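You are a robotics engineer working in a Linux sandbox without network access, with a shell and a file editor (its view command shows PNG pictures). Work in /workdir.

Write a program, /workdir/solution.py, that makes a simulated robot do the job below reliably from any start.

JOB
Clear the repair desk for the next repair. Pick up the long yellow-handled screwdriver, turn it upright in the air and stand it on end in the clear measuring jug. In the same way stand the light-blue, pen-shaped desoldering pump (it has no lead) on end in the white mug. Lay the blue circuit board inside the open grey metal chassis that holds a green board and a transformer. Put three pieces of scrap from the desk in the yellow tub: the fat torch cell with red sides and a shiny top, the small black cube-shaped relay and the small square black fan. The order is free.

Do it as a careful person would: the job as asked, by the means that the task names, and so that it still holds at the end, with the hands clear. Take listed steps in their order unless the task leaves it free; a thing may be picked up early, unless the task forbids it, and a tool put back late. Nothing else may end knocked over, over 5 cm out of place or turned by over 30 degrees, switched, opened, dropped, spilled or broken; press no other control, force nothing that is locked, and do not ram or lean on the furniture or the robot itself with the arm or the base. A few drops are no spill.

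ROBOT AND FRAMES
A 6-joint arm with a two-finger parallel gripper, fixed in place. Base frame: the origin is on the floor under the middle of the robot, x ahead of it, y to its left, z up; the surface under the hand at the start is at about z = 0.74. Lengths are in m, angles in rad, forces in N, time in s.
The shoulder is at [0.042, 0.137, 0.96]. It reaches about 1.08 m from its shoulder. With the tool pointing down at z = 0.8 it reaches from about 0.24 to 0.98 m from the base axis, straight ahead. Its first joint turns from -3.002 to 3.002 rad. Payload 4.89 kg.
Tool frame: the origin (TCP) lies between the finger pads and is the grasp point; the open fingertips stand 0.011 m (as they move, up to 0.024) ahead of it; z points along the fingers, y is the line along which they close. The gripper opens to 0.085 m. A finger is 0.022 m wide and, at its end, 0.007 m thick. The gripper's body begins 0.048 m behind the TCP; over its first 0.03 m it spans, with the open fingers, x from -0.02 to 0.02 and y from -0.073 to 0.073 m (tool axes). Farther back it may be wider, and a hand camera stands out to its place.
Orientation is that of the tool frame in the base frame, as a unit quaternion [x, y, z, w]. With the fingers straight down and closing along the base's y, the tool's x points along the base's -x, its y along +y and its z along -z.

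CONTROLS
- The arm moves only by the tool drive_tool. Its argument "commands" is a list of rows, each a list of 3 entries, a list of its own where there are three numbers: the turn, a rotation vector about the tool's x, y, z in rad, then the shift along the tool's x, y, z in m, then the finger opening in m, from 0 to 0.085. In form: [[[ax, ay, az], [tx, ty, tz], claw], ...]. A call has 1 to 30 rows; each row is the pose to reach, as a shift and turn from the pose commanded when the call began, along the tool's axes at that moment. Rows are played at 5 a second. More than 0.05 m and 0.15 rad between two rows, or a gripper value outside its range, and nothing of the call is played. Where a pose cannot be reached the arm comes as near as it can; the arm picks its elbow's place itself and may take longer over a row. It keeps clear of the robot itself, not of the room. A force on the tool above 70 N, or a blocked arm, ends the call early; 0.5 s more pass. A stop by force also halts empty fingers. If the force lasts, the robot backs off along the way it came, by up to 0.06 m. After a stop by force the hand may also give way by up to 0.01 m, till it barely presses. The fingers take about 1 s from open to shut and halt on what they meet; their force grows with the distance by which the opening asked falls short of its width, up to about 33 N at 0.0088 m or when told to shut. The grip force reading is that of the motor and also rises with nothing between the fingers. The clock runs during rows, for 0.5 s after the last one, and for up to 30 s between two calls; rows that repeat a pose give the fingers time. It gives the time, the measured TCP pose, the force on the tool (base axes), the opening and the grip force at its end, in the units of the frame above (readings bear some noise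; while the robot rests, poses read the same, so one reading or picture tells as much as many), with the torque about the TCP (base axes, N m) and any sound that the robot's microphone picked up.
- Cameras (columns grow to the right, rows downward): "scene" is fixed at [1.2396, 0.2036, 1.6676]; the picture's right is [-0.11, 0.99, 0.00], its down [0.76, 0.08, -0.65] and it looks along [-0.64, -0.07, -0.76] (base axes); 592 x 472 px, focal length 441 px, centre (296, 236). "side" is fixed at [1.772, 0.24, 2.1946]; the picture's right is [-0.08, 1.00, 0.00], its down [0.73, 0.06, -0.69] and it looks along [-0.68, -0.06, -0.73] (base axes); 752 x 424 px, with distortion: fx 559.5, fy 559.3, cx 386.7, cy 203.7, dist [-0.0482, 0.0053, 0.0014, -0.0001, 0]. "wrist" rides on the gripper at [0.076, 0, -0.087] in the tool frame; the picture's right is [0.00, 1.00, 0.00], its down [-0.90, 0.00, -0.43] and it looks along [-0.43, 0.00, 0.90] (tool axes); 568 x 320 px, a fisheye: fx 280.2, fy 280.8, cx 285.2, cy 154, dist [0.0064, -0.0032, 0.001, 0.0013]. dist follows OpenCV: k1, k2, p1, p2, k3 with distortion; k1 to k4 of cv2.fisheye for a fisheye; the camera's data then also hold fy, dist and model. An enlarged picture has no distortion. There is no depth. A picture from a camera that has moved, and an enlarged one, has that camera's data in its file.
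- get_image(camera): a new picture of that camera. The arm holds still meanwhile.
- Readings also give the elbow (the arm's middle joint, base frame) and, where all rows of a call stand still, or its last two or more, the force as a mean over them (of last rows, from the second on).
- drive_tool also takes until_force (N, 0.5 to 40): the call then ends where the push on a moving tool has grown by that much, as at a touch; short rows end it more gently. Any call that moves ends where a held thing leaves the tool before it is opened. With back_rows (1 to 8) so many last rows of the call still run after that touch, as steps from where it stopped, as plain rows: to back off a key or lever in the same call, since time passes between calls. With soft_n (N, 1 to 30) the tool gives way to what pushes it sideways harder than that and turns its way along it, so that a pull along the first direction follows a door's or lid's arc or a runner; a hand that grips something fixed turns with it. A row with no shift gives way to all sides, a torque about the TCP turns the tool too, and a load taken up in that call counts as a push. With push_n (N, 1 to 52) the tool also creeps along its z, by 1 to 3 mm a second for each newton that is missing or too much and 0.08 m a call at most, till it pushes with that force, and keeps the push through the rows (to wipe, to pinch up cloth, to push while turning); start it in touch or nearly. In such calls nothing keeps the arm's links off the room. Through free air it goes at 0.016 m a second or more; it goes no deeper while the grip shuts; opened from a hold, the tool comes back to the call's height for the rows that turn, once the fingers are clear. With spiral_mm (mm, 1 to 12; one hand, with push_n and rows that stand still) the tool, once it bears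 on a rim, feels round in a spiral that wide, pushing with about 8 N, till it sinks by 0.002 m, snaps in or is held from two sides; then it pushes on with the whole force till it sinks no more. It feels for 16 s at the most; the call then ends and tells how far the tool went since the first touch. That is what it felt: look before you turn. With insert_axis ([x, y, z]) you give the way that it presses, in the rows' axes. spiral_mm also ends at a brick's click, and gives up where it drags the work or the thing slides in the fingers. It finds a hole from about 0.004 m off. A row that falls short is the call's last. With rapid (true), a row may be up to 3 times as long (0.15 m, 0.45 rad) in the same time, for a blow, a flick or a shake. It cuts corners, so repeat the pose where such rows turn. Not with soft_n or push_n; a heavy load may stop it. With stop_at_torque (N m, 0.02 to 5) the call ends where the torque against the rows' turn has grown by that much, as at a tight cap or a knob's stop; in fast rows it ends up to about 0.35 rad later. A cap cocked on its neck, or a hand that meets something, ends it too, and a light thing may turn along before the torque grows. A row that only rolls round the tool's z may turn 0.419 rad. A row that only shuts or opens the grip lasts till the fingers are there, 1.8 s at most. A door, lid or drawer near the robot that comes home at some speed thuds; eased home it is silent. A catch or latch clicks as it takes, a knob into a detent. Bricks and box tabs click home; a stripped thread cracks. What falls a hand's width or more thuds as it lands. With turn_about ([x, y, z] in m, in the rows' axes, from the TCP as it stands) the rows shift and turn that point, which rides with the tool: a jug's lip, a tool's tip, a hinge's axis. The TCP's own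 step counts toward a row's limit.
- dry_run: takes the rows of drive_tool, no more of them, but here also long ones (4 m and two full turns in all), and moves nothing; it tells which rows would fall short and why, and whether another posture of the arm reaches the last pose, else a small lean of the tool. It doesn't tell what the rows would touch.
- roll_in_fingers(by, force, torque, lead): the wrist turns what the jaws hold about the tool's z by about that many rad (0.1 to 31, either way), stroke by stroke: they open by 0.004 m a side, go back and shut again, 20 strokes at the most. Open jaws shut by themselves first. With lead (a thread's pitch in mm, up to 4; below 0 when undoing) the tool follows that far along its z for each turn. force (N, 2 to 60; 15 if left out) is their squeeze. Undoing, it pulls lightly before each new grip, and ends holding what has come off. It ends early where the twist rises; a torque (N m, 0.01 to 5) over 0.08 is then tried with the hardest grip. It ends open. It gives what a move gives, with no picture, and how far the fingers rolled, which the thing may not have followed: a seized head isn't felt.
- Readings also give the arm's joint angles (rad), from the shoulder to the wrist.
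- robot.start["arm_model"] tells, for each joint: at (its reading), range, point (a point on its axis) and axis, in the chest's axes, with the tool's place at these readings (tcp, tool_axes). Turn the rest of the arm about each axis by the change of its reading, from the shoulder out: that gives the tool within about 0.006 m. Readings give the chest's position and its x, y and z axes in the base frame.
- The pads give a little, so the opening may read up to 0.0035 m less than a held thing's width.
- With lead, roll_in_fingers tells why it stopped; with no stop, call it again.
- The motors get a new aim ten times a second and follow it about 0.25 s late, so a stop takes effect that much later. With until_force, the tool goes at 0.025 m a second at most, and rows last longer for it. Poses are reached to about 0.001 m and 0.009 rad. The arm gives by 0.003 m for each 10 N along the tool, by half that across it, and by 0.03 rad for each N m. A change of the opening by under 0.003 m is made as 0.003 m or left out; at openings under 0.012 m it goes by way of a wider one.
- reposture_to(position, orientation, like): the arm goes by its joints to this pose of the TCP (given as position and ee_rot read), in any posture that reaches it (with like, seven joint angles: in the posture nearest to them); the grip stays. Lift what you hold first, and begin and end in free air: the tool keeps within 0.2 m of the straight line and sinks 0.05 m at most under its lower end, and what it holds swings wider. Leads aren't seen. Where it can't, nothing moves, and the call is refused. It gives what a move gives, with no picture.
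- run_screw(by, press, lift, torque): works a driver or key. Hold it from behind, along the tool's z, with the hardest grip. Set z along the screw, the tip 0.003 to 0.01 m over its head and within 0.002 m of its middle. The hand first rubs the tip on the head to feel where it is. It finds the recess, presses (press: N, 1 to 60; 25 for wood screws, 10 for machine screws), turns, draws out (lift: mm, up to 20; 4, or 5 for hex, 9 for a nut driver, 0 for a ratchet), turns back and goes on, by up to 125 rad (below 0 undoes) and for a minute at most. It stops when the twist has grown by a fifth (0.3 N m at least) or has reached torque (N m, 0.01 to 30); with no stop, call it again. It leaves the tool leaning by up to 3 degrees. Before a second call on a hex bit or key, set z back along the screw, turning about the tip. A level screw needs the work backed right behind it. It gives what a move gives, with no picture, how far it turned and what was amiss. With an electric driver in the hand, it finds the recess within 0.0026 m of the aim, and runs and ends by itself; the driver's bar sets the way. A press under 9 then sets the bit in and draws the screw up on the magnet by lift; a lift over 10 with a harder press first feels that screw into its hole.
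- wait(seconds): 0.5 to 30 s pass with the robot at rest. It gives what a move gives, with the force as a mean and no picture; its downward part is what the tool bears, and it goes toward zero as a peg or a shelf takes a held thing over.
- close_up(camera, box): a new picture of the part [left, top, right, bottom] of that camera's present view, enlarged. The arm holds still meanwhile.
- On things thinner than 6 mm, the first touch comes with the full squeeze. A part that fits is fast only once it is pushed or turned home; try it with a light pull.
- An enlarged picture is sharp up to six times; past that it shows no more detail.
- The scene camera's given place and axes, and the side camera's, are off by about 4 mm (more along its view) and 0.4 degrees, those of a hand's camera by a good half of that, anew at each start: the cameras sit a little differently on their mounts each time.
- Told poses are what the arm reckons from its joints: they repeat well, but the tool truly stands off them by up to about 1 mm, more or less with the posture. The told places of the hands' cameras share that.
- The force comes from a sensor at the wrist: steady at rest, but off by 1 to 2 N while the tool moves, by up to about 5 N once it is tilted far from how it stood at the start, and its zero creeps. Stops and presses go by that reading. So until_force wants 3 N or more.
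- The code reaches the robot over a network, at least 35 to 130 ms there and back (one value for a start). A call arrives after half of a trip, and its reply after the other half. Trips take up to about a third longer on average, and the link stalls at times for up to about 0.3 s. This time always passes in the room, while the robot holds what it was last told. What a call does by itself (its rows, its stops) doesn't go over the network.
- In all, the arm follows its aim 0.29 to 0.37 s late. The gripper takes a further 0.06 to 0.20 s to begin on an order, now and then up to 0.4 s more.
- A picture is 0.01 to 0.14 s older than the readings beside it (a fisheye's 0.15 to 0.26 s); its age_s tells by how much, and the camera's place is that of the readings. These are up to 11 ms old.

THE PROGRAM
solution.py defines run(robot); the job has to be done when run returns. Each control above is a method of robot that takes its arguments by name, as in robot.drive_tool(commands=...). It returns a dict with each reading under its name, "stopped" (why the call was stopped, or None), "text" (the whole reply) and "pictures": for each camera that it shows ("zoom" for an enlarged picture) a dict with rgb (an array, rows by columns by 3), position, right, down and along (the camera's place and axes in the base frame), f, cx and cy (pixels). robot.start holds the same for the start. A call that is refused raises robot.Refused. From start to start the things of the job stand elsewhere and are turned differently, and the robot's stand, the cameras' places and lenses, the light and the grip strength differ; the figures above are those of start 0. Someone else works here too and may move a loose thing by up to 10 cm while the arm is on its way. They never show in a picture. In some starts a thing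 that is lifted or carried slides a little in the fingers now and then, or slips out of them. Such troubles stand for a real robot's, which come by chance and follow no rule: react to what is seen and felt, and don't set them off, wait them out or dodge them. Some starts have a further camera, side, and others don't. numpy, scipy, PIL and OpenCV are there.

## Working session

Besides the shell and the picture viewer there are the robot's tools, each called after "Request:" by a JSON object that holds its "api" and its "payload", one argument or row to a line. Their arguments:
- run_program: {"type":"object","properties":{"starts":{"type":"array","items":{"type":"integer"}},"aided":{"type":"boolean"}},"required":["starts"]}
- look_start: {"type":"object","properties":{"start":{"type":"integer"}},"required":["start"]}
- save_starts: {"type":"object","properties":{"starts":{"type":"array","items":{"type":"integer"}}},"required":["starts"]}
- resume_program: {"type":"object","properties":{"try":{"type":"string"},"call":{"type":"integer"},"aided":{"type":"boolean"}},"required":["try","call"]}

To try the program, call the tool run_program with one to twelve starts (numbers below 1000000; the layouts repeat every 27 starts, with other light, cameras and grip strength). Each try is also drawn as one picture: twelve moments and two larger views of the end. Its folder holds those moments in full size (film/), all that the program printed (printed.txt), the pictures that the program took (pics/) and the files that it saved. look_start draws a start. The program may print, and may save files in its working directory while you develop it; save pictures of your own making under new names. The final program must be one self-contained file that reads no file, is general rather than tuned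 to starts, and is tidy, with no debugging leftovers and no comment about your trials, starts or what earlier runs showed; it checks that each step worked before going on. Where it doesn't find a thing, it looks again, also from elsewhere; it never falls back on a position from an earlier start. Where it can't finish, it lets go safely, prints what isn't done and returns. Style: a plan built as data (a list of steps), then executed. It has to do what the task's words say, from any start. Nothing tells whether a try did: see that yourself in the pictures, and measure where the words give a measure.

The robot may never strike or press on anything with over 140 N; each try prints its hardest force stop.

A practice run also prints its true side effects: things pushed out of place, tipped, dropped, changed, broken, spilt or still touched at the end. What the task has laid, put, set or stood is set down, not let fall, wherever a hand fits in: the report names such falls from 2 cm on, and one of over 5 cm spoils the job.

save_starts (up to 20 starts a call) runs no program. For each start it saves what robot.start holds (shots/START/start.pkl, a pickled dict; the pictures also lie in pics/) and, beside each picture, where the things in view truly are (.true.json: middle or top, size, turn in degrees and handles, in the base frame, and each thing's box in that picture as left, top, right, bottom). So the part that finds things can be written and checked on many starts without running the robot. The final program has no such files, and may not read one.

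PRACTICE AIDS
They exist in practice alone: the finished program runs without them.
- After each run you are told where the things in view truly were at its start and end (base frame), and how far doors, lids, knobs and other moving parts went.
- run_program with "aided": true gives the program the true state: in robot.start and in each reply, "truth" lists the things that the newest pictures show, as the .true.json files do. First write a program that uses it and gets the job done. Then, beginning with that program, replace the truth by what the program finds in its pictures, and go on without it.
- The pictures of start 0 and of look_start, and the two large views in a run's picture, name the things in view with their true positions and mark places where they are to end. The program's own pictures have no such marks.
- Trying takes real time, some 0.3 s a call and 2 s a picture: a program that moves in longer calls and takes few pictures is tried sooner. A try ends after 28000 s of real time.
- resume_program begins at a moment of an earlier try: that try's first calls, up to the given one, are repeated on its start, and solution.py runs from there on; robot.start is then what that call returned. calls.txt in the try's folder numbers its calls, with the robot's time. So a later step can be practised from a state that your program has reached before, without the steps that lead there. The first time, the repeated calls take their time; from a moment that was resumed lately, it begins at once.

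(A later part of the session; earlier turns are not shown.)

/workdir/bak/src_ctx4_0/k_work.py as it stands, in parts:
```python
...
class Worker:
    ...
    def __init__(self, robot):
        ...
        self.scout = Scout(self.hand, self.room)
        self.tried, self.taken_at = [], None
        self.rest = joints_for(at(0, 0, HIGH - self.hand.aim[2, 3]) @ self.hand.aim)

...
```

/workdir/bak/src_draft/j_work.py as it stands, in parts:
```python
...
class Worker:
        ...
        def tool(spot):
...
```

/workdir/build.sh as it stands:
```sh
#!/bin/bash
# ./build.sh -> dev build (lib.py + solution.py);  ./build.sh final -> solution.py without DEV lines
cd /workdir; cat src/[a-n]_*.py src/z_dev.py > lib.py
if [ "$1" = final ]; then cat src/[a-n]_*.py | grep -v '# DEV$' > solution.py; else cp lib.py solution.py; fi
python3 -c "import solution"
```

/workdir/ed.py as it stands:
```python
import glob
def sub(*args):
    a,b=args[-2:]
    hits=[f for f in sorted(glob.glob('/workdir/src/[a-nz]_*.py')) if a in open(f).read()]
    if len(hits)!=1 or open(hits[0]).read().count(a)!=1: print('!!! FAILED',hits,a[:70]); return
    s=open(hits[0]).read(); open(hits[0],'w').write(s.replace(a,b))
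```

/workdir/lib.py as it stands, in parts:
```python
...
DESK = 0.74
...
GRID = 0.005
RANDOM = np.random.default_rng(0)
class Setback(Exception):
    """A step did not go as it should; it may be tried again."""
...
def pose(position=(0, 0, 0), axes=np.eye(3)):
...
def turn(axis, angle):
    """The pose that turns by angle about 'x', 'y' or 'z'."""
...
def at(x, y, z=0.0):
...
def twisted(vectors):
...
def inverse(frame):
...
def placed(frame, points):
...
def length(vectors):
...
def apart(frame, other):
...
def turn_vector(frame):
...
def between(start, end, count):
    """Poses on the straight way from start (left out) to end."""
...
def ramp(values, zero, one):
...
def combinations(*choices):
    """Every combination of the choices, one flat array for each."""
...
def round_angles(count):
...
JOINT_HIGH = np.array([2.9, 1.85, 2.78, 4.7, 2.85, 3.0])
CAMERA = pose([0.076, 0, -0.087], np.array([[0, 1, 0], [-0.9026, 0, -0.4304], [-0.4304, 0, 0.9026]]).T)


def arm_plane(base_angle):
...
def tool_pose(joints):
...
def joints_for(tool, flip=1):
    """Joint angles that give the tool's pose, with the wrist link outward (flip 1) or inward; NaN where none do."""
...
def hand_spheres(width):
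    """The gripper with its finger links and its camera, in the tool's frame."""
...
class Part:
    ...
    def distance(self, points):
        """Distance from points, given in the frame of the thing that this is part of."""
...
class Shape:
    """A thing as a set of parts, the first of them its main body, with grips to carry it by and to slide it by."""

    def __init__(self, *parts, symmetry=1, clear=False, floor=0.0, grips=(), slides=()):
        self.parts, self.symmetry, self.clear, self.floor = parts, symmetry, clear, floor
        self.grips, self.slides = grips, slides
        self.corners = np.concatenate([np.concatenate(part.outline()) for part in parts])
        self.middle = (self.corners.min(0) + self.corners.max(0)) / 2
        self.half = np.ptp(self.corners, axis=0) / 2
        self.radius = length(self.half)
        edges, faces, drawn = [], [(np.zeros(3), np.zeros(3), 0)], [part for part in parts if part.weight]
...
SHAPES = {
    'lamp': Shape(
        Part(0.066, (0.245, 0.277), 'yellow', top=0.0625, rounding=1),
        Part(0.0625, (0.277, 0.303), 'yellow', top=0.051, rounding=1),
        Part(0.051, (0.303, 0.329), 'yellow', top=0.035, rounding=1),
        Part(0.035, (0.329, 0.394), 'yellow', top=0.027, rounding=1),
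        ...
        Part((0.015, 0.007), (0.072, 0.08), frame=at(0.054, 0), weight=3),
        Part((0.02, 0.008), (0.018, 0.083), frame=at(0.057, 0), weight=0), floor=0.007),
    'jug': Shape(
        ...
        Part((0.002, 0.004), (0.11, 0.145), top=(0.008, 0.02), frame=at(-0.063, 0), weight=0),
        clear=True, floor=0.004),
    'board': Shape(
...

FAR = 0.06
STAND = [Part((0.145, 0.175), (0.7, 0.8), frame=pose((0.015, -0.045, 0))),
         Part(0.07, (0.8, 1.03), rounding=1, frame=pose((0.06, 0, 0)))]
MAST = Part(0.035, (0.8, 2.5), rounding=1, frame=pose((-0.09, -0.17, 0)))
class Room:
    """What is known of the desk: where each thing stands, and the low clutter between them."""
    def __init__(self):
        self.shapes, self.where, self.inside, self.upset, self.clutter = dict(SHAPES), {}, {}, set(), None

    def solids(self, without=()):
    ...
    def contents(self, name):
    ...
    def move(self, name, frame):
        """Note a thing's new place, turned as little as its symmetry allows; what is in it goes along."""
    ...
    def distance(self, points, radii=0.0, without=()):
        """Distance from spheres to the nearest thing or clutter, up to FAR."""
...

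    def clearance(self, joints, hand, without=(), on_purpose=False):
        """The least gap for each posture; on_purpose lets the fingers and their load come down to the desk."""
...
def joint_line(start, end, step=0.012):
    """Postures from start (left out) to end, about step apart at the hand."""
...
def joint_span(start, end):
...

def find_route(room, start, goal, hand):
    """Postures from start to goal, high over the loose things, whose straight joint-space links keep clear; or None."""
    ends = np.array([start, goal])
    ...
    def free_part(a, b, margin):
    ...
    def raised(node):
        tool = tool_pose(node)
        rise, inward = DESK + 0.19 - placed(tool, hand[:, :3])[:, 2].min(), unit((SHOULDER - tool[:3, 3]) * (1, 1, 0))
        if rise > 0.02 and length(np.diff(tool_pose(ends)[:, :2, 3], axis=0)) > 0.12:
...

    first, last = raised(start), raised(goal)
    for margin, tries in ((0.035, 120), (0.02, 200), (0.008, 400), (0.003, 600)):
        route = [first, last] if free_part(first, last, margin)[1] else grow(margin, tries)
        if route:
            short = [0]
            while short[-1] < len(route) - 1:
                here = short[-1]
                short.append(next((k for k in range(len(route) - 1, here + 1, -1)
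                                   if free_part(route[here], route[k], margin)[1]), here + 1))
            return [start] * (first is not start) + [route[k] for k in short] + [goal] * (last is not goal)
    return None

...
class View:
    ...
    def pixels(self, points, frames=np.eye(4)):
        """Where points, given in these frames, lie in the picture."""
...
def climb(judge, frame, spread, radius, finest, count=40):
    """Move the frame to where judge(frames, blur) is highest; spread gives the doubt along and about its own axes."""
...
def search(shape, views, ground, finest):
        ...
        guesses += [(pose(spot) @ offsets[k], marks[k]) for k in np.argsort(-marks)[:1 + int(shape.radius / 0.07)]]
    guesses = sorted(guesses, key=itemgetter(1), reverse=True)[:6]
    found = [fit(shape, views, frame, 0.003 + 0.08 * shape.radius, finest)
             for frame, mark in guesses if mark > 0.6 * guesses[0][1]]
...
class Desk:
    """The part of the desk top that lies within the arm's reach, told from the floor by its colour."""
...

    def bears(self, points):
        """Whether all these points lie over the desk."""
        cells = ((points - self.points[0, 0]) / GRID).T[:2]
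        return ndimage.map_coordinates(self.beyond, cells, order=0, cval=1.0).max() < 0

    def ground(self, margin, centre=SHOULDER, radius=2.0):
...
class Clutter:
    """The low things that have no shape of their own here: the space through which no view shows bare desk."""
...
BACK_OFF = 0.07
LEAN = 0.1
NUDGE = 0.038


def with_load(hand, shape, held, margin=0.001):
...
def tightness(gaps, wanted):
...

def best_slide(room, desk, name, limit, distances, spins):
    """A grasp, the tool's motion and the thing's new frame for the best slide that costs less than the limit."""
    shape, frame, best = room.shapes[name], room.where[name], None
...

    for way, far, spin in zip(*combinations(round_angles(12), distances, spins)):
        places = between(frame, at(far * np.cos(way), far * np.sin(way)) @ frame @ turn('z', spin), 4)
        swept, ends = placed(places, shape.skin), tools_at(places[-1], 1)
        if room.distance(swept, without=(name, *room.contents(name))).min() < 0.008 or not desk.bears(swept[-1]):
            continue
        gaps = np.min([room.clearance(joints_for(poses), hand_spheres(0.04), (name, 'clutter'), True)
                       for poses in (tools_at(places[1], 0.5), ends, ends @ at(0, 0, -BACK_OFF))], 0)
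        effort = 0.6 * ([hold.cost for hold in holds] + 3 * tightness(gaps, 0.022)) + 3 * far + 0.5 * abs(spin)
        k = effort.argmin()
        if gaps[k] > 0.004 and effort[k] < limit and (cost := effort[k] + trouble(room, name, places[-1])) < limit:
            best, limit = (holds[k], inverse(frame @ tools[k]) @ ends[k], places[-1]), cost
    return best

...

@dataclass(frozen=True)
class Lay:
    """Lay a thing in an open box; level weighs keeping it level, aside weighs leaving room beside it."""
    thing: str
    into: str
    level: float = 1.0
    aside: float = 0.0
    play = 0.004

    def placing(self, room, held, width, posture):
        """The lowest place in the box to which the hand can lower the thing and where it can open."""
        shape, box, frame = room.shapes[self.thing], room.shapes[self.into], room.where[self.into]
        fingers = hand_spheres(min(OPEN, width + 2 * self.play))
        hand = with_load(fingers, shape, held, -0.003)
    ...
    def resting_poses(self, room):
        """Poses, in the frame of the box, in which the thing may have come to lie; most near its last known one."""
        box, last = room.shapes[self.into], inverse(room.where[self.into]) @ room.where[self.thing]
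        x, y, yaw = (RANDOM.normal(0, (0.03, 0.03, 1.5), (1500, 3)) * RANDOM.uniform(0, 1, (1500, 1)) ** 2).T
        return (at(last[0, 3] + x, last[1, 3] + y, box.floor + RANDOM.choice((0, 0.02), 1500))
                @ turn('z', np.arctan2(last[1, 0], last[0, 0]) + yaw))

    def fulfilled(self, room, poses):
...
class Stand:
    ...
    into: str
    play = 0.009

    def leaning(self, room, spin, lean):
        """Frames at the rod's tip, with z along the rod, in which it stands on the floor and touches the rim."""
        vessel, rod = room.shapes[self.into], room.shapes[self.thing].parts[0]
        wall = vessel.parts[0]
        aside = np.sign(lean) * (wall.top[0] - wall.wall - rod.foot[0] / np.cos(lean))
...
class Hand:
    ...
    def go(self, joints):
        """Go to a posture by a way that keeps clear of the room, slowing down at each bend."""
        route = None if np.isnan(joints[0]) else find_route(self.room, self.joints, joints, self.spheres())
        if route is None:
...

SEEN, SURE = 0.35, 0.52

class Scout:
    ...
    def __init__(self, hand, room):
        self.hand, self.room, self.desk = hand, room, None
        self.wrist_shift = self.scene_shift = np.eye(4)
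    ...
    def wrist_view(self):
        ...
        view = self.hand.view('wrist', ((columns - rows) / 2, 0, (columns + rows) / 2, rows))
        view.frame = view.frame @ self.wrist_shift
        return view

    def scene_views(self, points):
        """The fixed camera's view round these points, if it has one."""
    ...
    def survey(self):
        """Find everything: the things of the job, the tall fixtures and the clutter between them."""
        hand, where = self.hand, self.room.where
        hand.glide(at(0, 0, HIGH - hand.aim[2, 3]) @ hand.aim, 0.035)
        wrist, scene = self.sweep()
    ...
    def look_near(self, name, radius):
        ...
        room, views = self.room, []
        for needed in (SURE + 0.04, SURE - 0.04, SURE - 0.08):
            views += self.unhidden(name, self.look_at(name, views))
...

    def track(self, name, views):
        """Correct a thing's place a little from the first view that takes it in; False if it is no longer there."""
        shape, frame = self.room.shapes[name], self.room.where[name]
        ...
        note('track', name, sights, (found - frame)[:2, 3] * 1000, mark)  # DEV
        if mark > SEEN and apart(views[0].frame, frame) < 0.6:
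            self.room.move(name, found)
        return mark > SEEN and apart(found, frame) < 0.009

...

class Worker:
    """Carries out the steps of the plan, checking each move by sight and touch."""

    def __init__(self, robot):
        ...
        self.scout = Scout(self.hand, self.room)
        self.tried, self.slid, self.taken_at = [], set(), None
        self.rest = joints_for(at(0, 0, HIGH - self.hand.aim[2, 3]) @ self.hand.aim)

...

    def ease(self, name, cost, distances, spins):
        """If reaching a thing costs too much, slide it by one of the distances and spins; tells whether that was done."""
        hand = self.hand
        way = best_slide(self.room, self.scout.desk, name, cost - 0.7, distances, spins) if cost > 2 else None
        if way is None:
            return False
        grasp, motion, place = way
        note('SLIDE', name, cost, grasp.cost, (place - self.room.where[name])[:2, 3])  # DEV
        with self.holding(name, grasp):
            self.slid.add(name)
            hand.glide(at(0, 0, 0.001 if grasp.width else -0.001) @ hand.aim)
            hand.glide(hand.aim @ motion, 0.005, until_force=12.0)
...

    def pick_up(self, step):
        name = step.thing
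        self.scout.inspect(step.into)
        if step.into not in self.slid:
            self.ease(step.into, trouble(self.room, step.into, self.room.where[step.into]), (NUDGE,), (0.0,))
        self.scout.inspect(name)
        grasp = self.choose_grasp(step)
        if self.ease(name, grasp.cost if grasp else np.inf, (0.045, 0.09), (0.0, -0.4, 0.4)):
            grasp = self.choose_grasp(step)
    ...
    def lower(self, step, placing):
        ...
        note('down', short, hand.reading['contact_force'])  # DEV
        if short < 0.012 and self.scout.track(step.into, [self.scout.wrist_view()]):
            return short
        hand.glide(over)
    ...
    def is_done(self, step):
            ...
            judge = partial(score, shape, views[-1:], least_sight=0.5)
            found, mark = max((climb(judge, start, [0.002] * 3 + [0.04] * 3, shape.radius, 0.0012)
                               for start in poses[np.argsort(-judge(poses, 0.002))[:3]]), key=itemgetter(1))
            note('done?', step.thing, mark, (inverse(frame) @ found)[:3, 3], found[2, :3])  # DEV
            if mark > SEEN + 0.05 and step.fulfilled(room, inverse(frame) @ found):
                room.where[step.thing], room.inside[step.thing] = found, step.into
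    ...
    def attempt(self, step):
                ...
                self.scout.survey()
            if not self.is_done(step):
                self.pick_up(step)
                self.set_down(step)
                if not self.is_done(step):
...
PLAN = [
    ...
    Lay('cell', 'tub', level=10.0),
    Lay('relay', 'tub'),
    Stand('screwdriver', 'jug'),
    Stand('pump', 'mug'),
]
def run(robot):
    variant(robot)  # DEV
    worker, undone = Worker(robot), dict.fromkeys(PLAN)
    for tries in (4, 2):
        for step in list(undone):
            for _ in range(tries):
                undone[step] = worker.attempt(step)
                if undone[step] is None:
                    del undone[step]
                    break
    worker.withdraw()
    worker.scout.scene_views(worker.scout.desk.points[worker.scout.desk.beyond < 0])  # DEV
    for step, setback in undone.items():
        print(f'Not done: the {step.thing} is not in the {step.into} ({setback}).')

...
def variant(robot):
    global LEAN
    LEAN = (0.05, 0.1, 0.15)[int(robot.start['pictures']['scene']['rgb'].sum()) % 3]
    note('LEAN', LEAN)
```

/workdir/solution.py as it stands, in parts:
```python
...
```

```bash
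cd /workdir && python3 - <<'E'
from ed import sub
# thresholds
sub('''    """A thing as a set of parts, the first of them its main body, with grips to carry it by and to slide it by."""

    def __init__(self, *parts, symmetry=1, clear=False, floor=0.0, grips=(), slides=()):
        self.parts, self.symmetry, self.clear, self.floor = parts, symmetry, clear, floor
        self.grips, self.slides = grips, slides
''','''    """A thing as a set of parts, the first of them its main body, with grips to carry it by and to slide it by.

    sure is the score from which one view of it is enough; a container has the height of its floor.
    """

    def __init__(self, *parts, symmetry=1, clear=False, sure=0.54, floor=0.0, grips=(), slides=()):
        self.parts, self.symmetry, self.clear, self.sure, self.floor = parts, symmetry, clear, sure, floor
        self.grips, self.slides = grips, slides
''')
sub("frame=at(0.057, 0), weight=0), floor=0.007),","frame=at(0.057, 0), weight=0), sure=0.45, floor=0.007),")
sub("clear=True, floor=0.004),","clear=True, sure=0.45, floor=0.004),")
sub("SEEN, SURE = 0.35, 0.52","SEEN = 0.33")
sub("for needed in (SURE + 0.04, SURE - 0.04, SURE - 0.08):","for needed in SHAPES[name].sure - np.array([0, 0.07, 0.125]):")
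sub("reverse=True)[:6]\n    found = [fit","reverse=True)[:8]\n    found = [fit")
# palm mask
sub('''        view.frame = view.frame @ self.wrist_shift
        return view
''','''        view.frame = view.frame @ self.wrist_shift
        view.beside_robot[int(view.pixels([PALM], self.hand.measured)[0, 1]):] = 0
        return view
''')
sub('''[-0.4304, 0, 0.9026]]).T)
''','''[-0.4304, 0, 0.9026]]).T)
PALM = (0.023, 0, -0.048)
''')
# track
sub('''    def track(self, name, views):
        """Correct a thing's place a little from the first view that takes it in; False if it is no longer there."""''',
'''    def track(self, name, views, allowed=0.009):
        """Correct a thing's place from the first view that takes it in; False if it has moved more than is allowed."""''')
sub("if mark > SEEN and apart(views[0].frame, frame) < 0.6:","if mark > SEEN + 0.08 and apart(views[0].frame, frame) < 0.6:")
sub("return mark > SEEN and apart(found, frame) < 0.009","return mark > SEEN and apart(found, frame) < allowed")
sub("self.scout.track(step.into, [self.scout.wrist_view()]):\n            return short","self.scout.track(step.into, [self.scout.wrist_view()], 0.018):\n            return short")
# resting poses
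sub('''        box, last = room.shapes[self.into], inverse(room.where[self.into]) @ room.where[self.thing]
        x, y, yaw = (RANDOM.normal(0, (0.03, 0.03, 1.5), (1500, 3)) * RANDOM.uniform(0, 1, (1500, 1)) ** 2).T
        return (at(last[0, 3] + x, last[1, 3] + y, box.floor + RANDOM.choice((0, 0.02), 1500))
                @ turn('z', np.arctan2(last[1, 0], last[0, 0]) + yaw))
''','''        shape, box, frame, count = room.shapes[self.thing], room.shapes[self.into], room.where[self.into], 5000
        last = inverse(frame) @ room.where[self.thing]
        x, y, yaw = (RANDOM.normal(0, (0.03, 0.03, 1.5), (count, 3)) * RANDOM.uniform(0, 1, (count, 1)) ** 2).T
        tipped = twisted(RANDOM.normal(0, (1, 1, 0), (count, 3)) * RANDOM.choice((0, 0.3, 1.2), (count, 1)))
        poses = (at(last[0, 3] + x, last[1, 3] + y) @ tipped @ turn('z', np.arctan2(last[1, 0], last[0, 0]) + yaw)
                 @ pose(-shape.middle))
        corners = placed(poses, shape.corners)
        poses[:, 2, 3] += box.floor - corners[..., 2].min(1)
        poses = poses[np.all(np.abs(corners[..., :2]) < box.half[:2], (1, 2))]
        sunk = np.ones(len(poses), bool)
        while sunk.any():
            points = placed(frame @ poses[sunk], shape.skin)
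            sunk[sunk] = room.distance(points, without=(self.thing, 'clutter')).min(1) < -0.004
            poses[sunk, 2, 3] += 0.01
        return poses
''')
sub('''            found, mark = max((climb(judge, start, [0.002] * 3 + [0.04] * 3, shape.radius, 0.0012)
                               for start in poses[np.argsort(-judge(poses, 0.002))[:3]]), key=itemgetter(1))''',
'''            marks = judge(poses, 0.002) - apart(poses, room.where[step.thing])
            found, mark = max((climb(judge, start, [0.002] * 3 + [0.04] * 3, shape.radius, 0.0012)
                               for start in poses[np.argsort(-marks)[:4]]), key=itemgetter(1))''')
sub("if mark > SEEN + 0.05 and step.fulfilled","if mark > SEEN + 0.04 and step.fulfilled")
# desk into room
sub("        self.shapes, self.where, self.inside, self.upset, self.clutter = dict(SHAPES), {}, {}, set(), None\n",
"        self.shapes, self.where, self.at_first, self.inside, self.upset = dict(SHAPES), {}, {}, {}, set()\n        self.desk = self.clutter = None\n")
import re
p='src/j_look.py'; s=open(p).read()
s=s.replace("self.hand, self.room, self.desk = hand, room, None","self.hand, self.room = hand, room").replace('self.desk','self.room.desk'); open(p,'w').write(s)
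p='src/k_work.py'; s=open(p).read(); s=s.replace('worker.scout.desk','worker.room.desk'); open(p,'w').write(s)
sub("        hand, where = self.hand, self.room.where\n","        hand, room, where = self.hand, self.room, self.room.where\n")
sub("self.room.desk = Desk(wrist + scene)","room.desk = Desk(wrist + scene)")
sub("(where[name][:3, 3] - self.room.desk.middle)","(where[name][:3, 3] - room.desk.middle)")
sub("        self.room.clutter = Clutter(wrist + scene, self.room.desk, self.room.solids())\n","        room.at_first, room.clutter = dict(where), Clutter(wrist + scene, room.desk, room.solids())\n")
sub('''    def bears(self, points):
        """Whether all these points lie over the desk."""
        cells = ((points - self.points[0, 0]) / GRID).T[:2]
        return ndimage.map_coordinates(self.beyond, cells, order=0, cval=1.0).max() < 0
''','''    def overhang(self, points):
        """How far these points lie beyond the desk's edge; below 0 over the desk."""
        return ndimage.map_coordinates(self.beyond, ((points - self.points[0, 0]) / GRID).T[:2], order=0, cval=1.0)
''')
# slides
sub('''def best_slide(room, desk, name, limit, distances, spins):
    """A grasp, the tool's motion and the thing's new frame for the best slide that costs less than the limit."""''',
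'''def places_round(frame, distances, spins=(0.0,)):
    way, far, spin = combinations(round_angles(12), distances, spins)
    return at(far * np.cos(way), far * np.sin(way)) @ frame @ turn('z', spin)


def best_slide(room, name, targets, drawback, limit):
    """A grasp, the tool's motion and the target for the slide of least effort and drawback(target), below the limit."""''')
sub('''    for way, far, spin in zip(*combinations(round_angles(12), distances, spins)):
        places = between(frame, at(far * np.cos(way), far * np.sin(way)) @ frame @ turn('z', spin), 4)
        swept, ends = placed(places, shape.skin), tools_at(places[-1], 1)
        if room.distance(swept, without=(name, *room.contents(name))).min() < 0.008 or not desk.bears(swept[-1]):
            continue
        gaps = np.min([room.clearance(joints_for(poses), hand_spheres(0.04), (name, 'clutter'), True)
                       for poses in (tools_at(places[1], 0.5), ends, ends @ at(0, 0, -BACK_OFF))], 0)
        effort = 0.6 * ([hold.cost for hold in holds] + 3 * tightness(gaps, 0.022)) + 3 * far + 0.5 * abs(spin)
        k = effort.argmin()
        if gaps[k] > 0.004 and effort[k] < limit and (cost := effort[k] + trouble(room, name, places[-1])) < limit:
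            best, limit = (holds[k], inverse(frame @ tools[k]) @ ends[k], places[-1]), cost
''','''    moving = (name, *room.contents(name))
    for target in targets:
        places = between(frame, target, 4)
        swept, ends = placed(places, shape.skin), tools_at(target, 1)
        if room.distance(swept, without=moving).min() < 0.008 or room.desk.overhang(swept[-1]).max() > 0:
            continue
        gaps = np.min([room.clearance(joints_for(poses), hand_spheres(0.04), (*moving, 'clutter'), True)
                       for poses in (tools_at(places[1], 0.5), ends, ends @ at(0, 0, -BACK_OFF))], 0)
        effort = (0.6 * ([hold.cost for hold in holds] + 3 * tightness(gaps, 0.022))
                  + 3 * apart(frame, target) + 0.5 * length(turn_vector(inverse(frame) @ target)))
        k = effort.argmin()
        if gaps[k] > 0.004 and effort[k] < limit and (cost := effort[k] + drawback(target)) < limit:
            best, limit = (holds[k], inverse(frame @ tools[k]) @ ends[k], target), cost
''')
sub("NUDGE = 0.038\n","")
sub("        self.tried, self.slid, self.taken_at = [], set(), None\n","        self.tried, self.taken_at = [], None\n")
sub('''    def ease(self, name, cost, distances, spins):
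        """If reaching a thing costs too much, slide it by one of the distances and spins; tells whether that was done."""
        hand = self.hand
        way = best_slide(self.room, self.scout.desk, name, cost - 0.7, distances, spins) if cost > 2 else None
        if way is None:
            return False
        grasp, motion, place = way
        note('SLIDE', name, cost, grasp.cost, (place - self.room.where[name])[:2, 3])  # DEV
        with self.holding(name, grasp):
            self.slid.add(name)
''','''    def slide(self, name, targets, drawback, limit):
        """Slide a thing over the desk to the best of the targets; False if none is worth it."""
        hand, way = self.hand, best_slide(self.room, name, targets, drawback, limit)
        if way is None:
            return False
        grasp, motion, place = way
        note('SLIDE', name, limit, grasp.cost, (place - self.room.where[name])[:2, 3])  # DEV
        with self.holding(name, grasp):
''')
sub('''    def pick_up(self, step):
        name = step.thing
        self.scout.inspect(step.into)
        if step.into not in self.slid:
            self.ease(step.into, trouble(self.room, step.into, self.room.where[step.into]), (NUDGE,), (0.0,))
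''','''    def draw_out(self, name, cost, spins=(0.0,)):
        """If reaching a thing costs too much, slide it to where the hand has more room; tells whether that was done."""
        targets = places_round(self.room.where[name], (0.045, 0.09), spins)
        return cost > 2 and self.slide(name, targets, partial(trouble, self.room, name), cost - 0.7)

    def push_back(self, name):
        """Slide a thing back to where it first stood, if it is no longer there."""
        where, home = self.room.where, self.room.at_first.get(name)
        if home is not None and apart(where[name], home) > NEAR_HOME:
            self.scout.inspect(name)
            self.slide(name, [home, *places_round(home, (0.01, 0.02, 0.03))], lambda frame: 50 * apart(frame, home), np.inf)
            if apart(where[name], home) > NEAR_HOME:
                raise Setback(f'the {name} does not slide back')

    def pick_up(self, step):
        name = step.thing
        self.scout.inspect(step.into)
        self.draw_out(step.into, trouble(self.room, step.into, self.room.where[step.into]))
''')
sub("if self.ease(name, grasp.cost if grasp else np.inf, (0.045, 0.09), (0.0, -0.4, 0.4)):","if self.draw_out(name, grasp.cost if grasp else np.inf, (0.0, -0.4, 0.4)):")
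sub('''class Worker:
''','''NEAR_HOME = 0.036


class Worker:
''')
sub('''            if not self.is_done(step):
                self.pick_up(step)
''','''            if isinstance(step, PushBack):
                self.push_back(step.thing)
            elif step.thing not in self.room.inside and not self.is_done(step):
                self.pick_up(step)
''')
sub('''    Lay('relay', 'tub'),
''','''    Lay('relay', 'tub'),
    PushBack('tub'),
''')
sub('''    worker, undone = Worker(robot), dict.fromkeys(PLAN)
    for tries in (4, 2):
        for step in list(undone):
            for _ in range(tries):
                undone[step] = worker.attempt(step)
                if undone[step] is None:
                    del undone[step]
                    break
''','''    worker, setbacks = Worker(robot), {}
    for tries in (4, 3):
        for step in PLAN:
            for _ in range(tries):
                setbacks[step] = worker.attempt(step)
                if setbacks[step] is None:
                    break
''')
sub('''    for step, setback in undone.items():
        print(f'Not done: the {step.thing} is not in the {step.into} ({setback}).')''','''    for step, setback in setbacks.items():
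        if setback:
            print(f'Not done: {step} ({setback}).')''')
sub('''    play = 0.004

''','''    play = 0.004

    def __str__(self):
        return f'put the {self.thing} in the {self.into}'

''')
sub('''    play = 0.009

''','''    play = 0.009

    def __str__(self):
        return f'stand the {self.thing} in the {self.into}'

''')
s=open('src/i_poses.py').read().rstrip('\n')+'''


@dataclass(frozen=True)
class PushBack:
    """Return a container to its place, if it had to be drawn out for filling."""
    thing: str

    def __str__(self):
        return f'push the {self.thing} back to its place'

'''
open('src/i_poses.py','w').write(s)
# routes
sub('''def find_route(room, start, goal, hand):
    """Postures from start to goal, high over the loose things, whose straight joint-space links keep clear; or None."""''',
'''def burden(room, route, hand, loaded):
    """The cost of a route: its length and bends, its low stretches and, with a load, those where a fall does harm."""
    line = np.concatenate([route[:1]] + [joint_line(a, b, 0.04) for a, b in zip(route, route[1:])])
    tools = tool_pose(line)
    dearness = 1 + 3 * ramp(placed(tools, hand[::7, :3])[..., 2].min(1), CRUISE, CRUISE - 0.1)
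    if loaded:
        dearness += room.peril(tools[:, :3, 3])
    return joint_span(line[:-1], line[1:]) @ dearness[1:] + 0.1 * len(route)


def find_route(room, start, goal, hand, loaded):
    """Postures from start to goal, high over the loose things, whose straight joint-space links keep clear; or None."""''')
sub("FAR = 0.06\n","FAR = 0.06\nCRUISE = DESK + 0.18\n")
sub("rise, inward = DESK + 0.19 - placed","rise, inward = CRUISE - placed")
sub('''    def clearance(self, joints, hand, without=(), on_purpose=False):''','''    def peril(self, points):
        """How bad a fall from each point would be: from high up, near the desk's edge or into a vessel."""
        harm = 3 * ramp(points[:, 2], CRUISE, CRUISE + 0.4) + 6 * ramp(self.desk.overhang(points), -0.12, 0.02)
        for name in {'jug', 'mug'} & set(self.where):
            harm += 5 * ramp(length((points - self.where[name][:3, 3])[:, :2]) - SHAPES[name].half[1], 0.04, 0)
        return harm

    def clearance(self, joints, hand, without=(), on_purpose=False):''')
sub('''    first, last = raised(start), raised(goal)
''','''    def improve(route, margin):
        least = burden(room, route, hand, loaded)
        for _ in range(100 * (len(route) - 2) + 250 * loaded):
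            i, j = np.sort(RANDOM.choice(len(route), 2, replace=False))
            noise = RANDOM.normal(0, 0.3, 6) * RANDOM.random() ** 2
            node = joints_for(tool_pose(RANDOM.dirichlet([0.7] * (j + 1 - i)) @ route[i:j + 1] + noise))
            part = [route[i], *[node] * bool(RANDOM.random() < 0.8 and not np.isnan(node[0])), route[j]]
            cost = burden(room, route[:i] + part + route[j + 1:], hand, loaded)
            if cost < least - 0.02 and all(free_part(a, b, margin)[1] for a, b in zip(part, part[1:])):
                route, least = route[:i] + part + route[j + 1:], cost
        return route

    first, last = raised(start), raised(goal)
''')
sub('''            short = [0]
            while short[-1] < len(route) - 1:
                here = short[-1]
                short.append(next((k for k in range(len(route) - 1, here + 1, -1)
                                   if free_part(route[here], route[k], margin)[1]), here + 1))
            return [start] * (first is not start) + [route[k] for k in short] + [goal] * (last is not goal)
''','''            return [start] * (first is not start) + improve(route, margin) + [goal] * (last is not goal)
''')
sub("find_route(self.room, self.joints, joints, self.spheres())","find_route(self.room, self.joints, joints, self.spheres(), bool(self.load))")
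sub('''    global LEAN
    LEAN = (0.05, 0.1, 0.15)[int(robot.start['pictures']['scene']['rgb'].sum()) % 3]
''','')
E
./build.sh; cat > tp.py <<'E'
from tvlib import *
import lib,types
lib.note=lambda *a:None
for s in (range(int(sys.argv[1][3]),27,2) if sys.argv[1][:3]=='all' else map(int,sys.argv[1].split(','))):
    room=Room(); room.where=tframes([list(common.truth(k).values()) for k in range(s%27,40,27)],s); home=dict(room.where)
    def oh(p):
        P=placed(inverse(deskpose(s)),p); return -np.minimum(np.minimum(P[:,0]-.18,1-P[:,0]),P[:,1]+.6)
    room.desk=types.SimpleNamespace(overhang=oh)
    st=common.start(s); J=joints_for(at(*st['position'][:2],1.2)@turn('y',np.pi))
    W=Worker.__new__(Worker); W.room=room; W.tried=[]; W.hand=types.SimpleNamespace(joints=J)
    out=[]
    def go(j,h,ld=False):
        t=time.time(); r=find_route(room,W.hand.joints,j,h,ld)
        if r is None: return ' NOROUTE'
        P=tool_pose(np.concatenate([joint_line(a,b) for a,b in zip(r,r[1:])]))[:,:3,3]
        W.hand.joints=j; return (' R%d h%d p%.0f %.1fs'%(len(r),100*(P[:,2].max()-DESK),room.peril(P[:len(P)*3//4]).max(),time.time()-t) if ld and '-r' in sys.argv else '')
    def slide(n,T,f,lim):
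        way=best_slide(room,n,T,f,lim)
        if not way: return ''
        x=go(joints_for(room.where[n]@way[0].tool@at(0,0,-BACK_OFF)),hand_spheres(way[0].opening))+' SLIDE(%s %.1f t%.2f %dmm)'%(n,way[0].cost,way[0].tool[2,2],1000*apart(way[2],home[n])); room.move(n,way[2]); return x
    for step in PLAN:
        if isinstance(step,PushBack):
            h=home['tub']
            if apart(room.where['tub'],h)>NEAR_HOME: out.append('BACK'+slide('tub',[h,*places_round(h,(.01,.02,.03))],lambda f:50*apart(f,h),np.inf))
            continue
        if step.thing not in room.where or step.into not in room.where: continue
        t=time.time(); L=look_postures(room,step.thing,W.hand.joints,hand_spheres(.06),[]); x=go(L[0],hand_spheres(.06)) if len(L) else ' NOLOOK'
        for n,sp in ((step.into,(0.,)),(step.thing,(0,-.4,.4))):
            if n==step.thing: g=W.choose_grasp(step); c=g.cost if g else np.inf
            else: c=trouble(room,n,room.where[n])
            y=slide(n,places_round(room.where[n],(.045,.09),sp),partial(trouble,room,n),c-.7) if c>2 else ''
            x+=y
            if y and n==step.thing: g=W.choose_grasp(step)
        if g is None: out.append('**'+step.thing+' no grasp'); del room.where[step.thing]; continue
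        T=room.where[step.thing]@g.tool; x+=go(joints_for(T@at(0,0,-BACK_OFF)),hand_spheres(g.opening))
        sh=SHAPES[step.thing]; gap=room.clearance(joints_for(T@at(0,0,-np.linspace(0,BACK_OFF,5))),hand_spheres(g.opening),(step.thing,),True).min()
        del room.where[step.thing]; p=step.placing(room,inverse(g.tool),g.width,joints_for(T))
        if p is None: out.append('**'+step.thing+' no place'); continue
        x+=go(joints_for(room.where[step.into]@p.over@g.tool),with_load(hand_spheres(g.width),sh,inverse(g.tool)),True)
        out.append('%s %.1f t%.0f'%(step.thing[:2],g.cost,np.degrees(np.arccos(-T[2,2]*.99999)))+(' GAP%.0f'%(gap*1e3) if gap<.010 else '')+' %.1f'%p.cost+(' f%.0f'%(1e3*(placed(p.down,sh.middle)[2]-.004-sh.middle[2]-p.further)) if p.leant is None else '')+x+(' %.0fs'%(time.time()-t))*(time.time()-t>12))
        room.where[step.thing]=room.where[step.into]@(p.leant if p.leant is not None else at(*p.down[:2,3],.004 if p.down[2,3]<.02 or step.thing=='fan' else .024)@turn('z',np.arctan2(p.down[1,0],p.down[0,0]))); room.inside[step.thing]=step.into
    print(s,'; '.join(out),flush=True)
E
export OMP_NUM_THREADS=1; (python3 tp.py 25,6 -r & python3 tp.py 25,14,17 -r; wait)
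```

```text
25 bo 0.0 t0 0.7 f-3 R4 h23 p0 0.2s; fa 0.2 t14 2.3 f32 SLIDE(tub 0.5 t-0.73 89mm) R4 h21 p0 0.2s 15s; ce 0.0 t0 2.5 f18 R5 h24 p0 0.3s; re 0.1 t7 2.3 f32 R4 h21 p1 0.2s; BACK SLIDE(tub 0.2 t-0.99 19mm); sc 0.0 t46 0.1 R4 h38 p4 1.0s; pu 0.0 t46 0.1 R4 h32 p1 0.2s
25 bo 0.0 t0 0.7 f-3 R4 h23 p0 0.2s; fa 0.2 t14 2.3 f32 SLIDE(tub 0.5 t-0.73 89mm) R4 h21 p0 0.2s 16s; ce 0.0 t0 2.5 f18 R5 h24 p0 0.3s; re 0.1 t7 2.3 f32 R4 h21 p1 0.2s; BACK SLIDE(tub 0.2 t-0.99 19mm); sc 0.0 t46 0.1 R4 h38 p4 1.0s; pu 0.0 t46 0.1 R4 h32 p1 0.2s
14 bo 0.5 t29 0.8 f0 R5 h22 p0 1.0s; fa 0.1 t14 1.4 f19 R5 h22 p3 1.2s; ce 0.0 t0 1.2 f3 R4 h23 p3 0.2s; re 0.4 t29 1.7 f23 R5 h23 p1 0.3s; sc 0.3 t11 0.9 SLIDE(screwdriver 0.0 t-1.00 90mm) R4 h38 p2 0.9s; pu 0.8 t6 0.2 R5 h31 p1 0.7s
6 bo 0.9 t43 0.9 f1 R4 h22 p0 0.5s 14s; fa 0.1 t14 1.5 f12 SLIDE(fan 0.9 t-0.81 89mm) R5 h22 p0 1.2s; ce 0.0 t0 0.8 f1 R4 h24 p1 0.2s; re 0.6 t8 1.3 f18 R4 h21 p0 0.6s; sc 0.0 t46 0.1 R4 h38 p2 1.4s; pu 0.0 t46 0.2 R5 h32 p4 0.3s
17 bo 0.1 t14 1.0 f-3 R6 h25 p1 2.6s; fa 0.5 t22 1.8 f19 R4 h22 p3 0.7s; ce 0.0 t0 1.6 f10 R5 h25 p1 0.3s; re 1.8 t30 GAP7 1.5 f21 R3 h21 p0 0.2s; sc 0.0 t40 0.1 R4 h38 p1 1.0s; pu 0.1 t23 0.2 R5 h31 p1 0.3s
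```

```bash
cd /workdir && cp -r src bak/src_ctx5_1 && ./build.sh && grep -c "" solution.py
```

```text
1705
```

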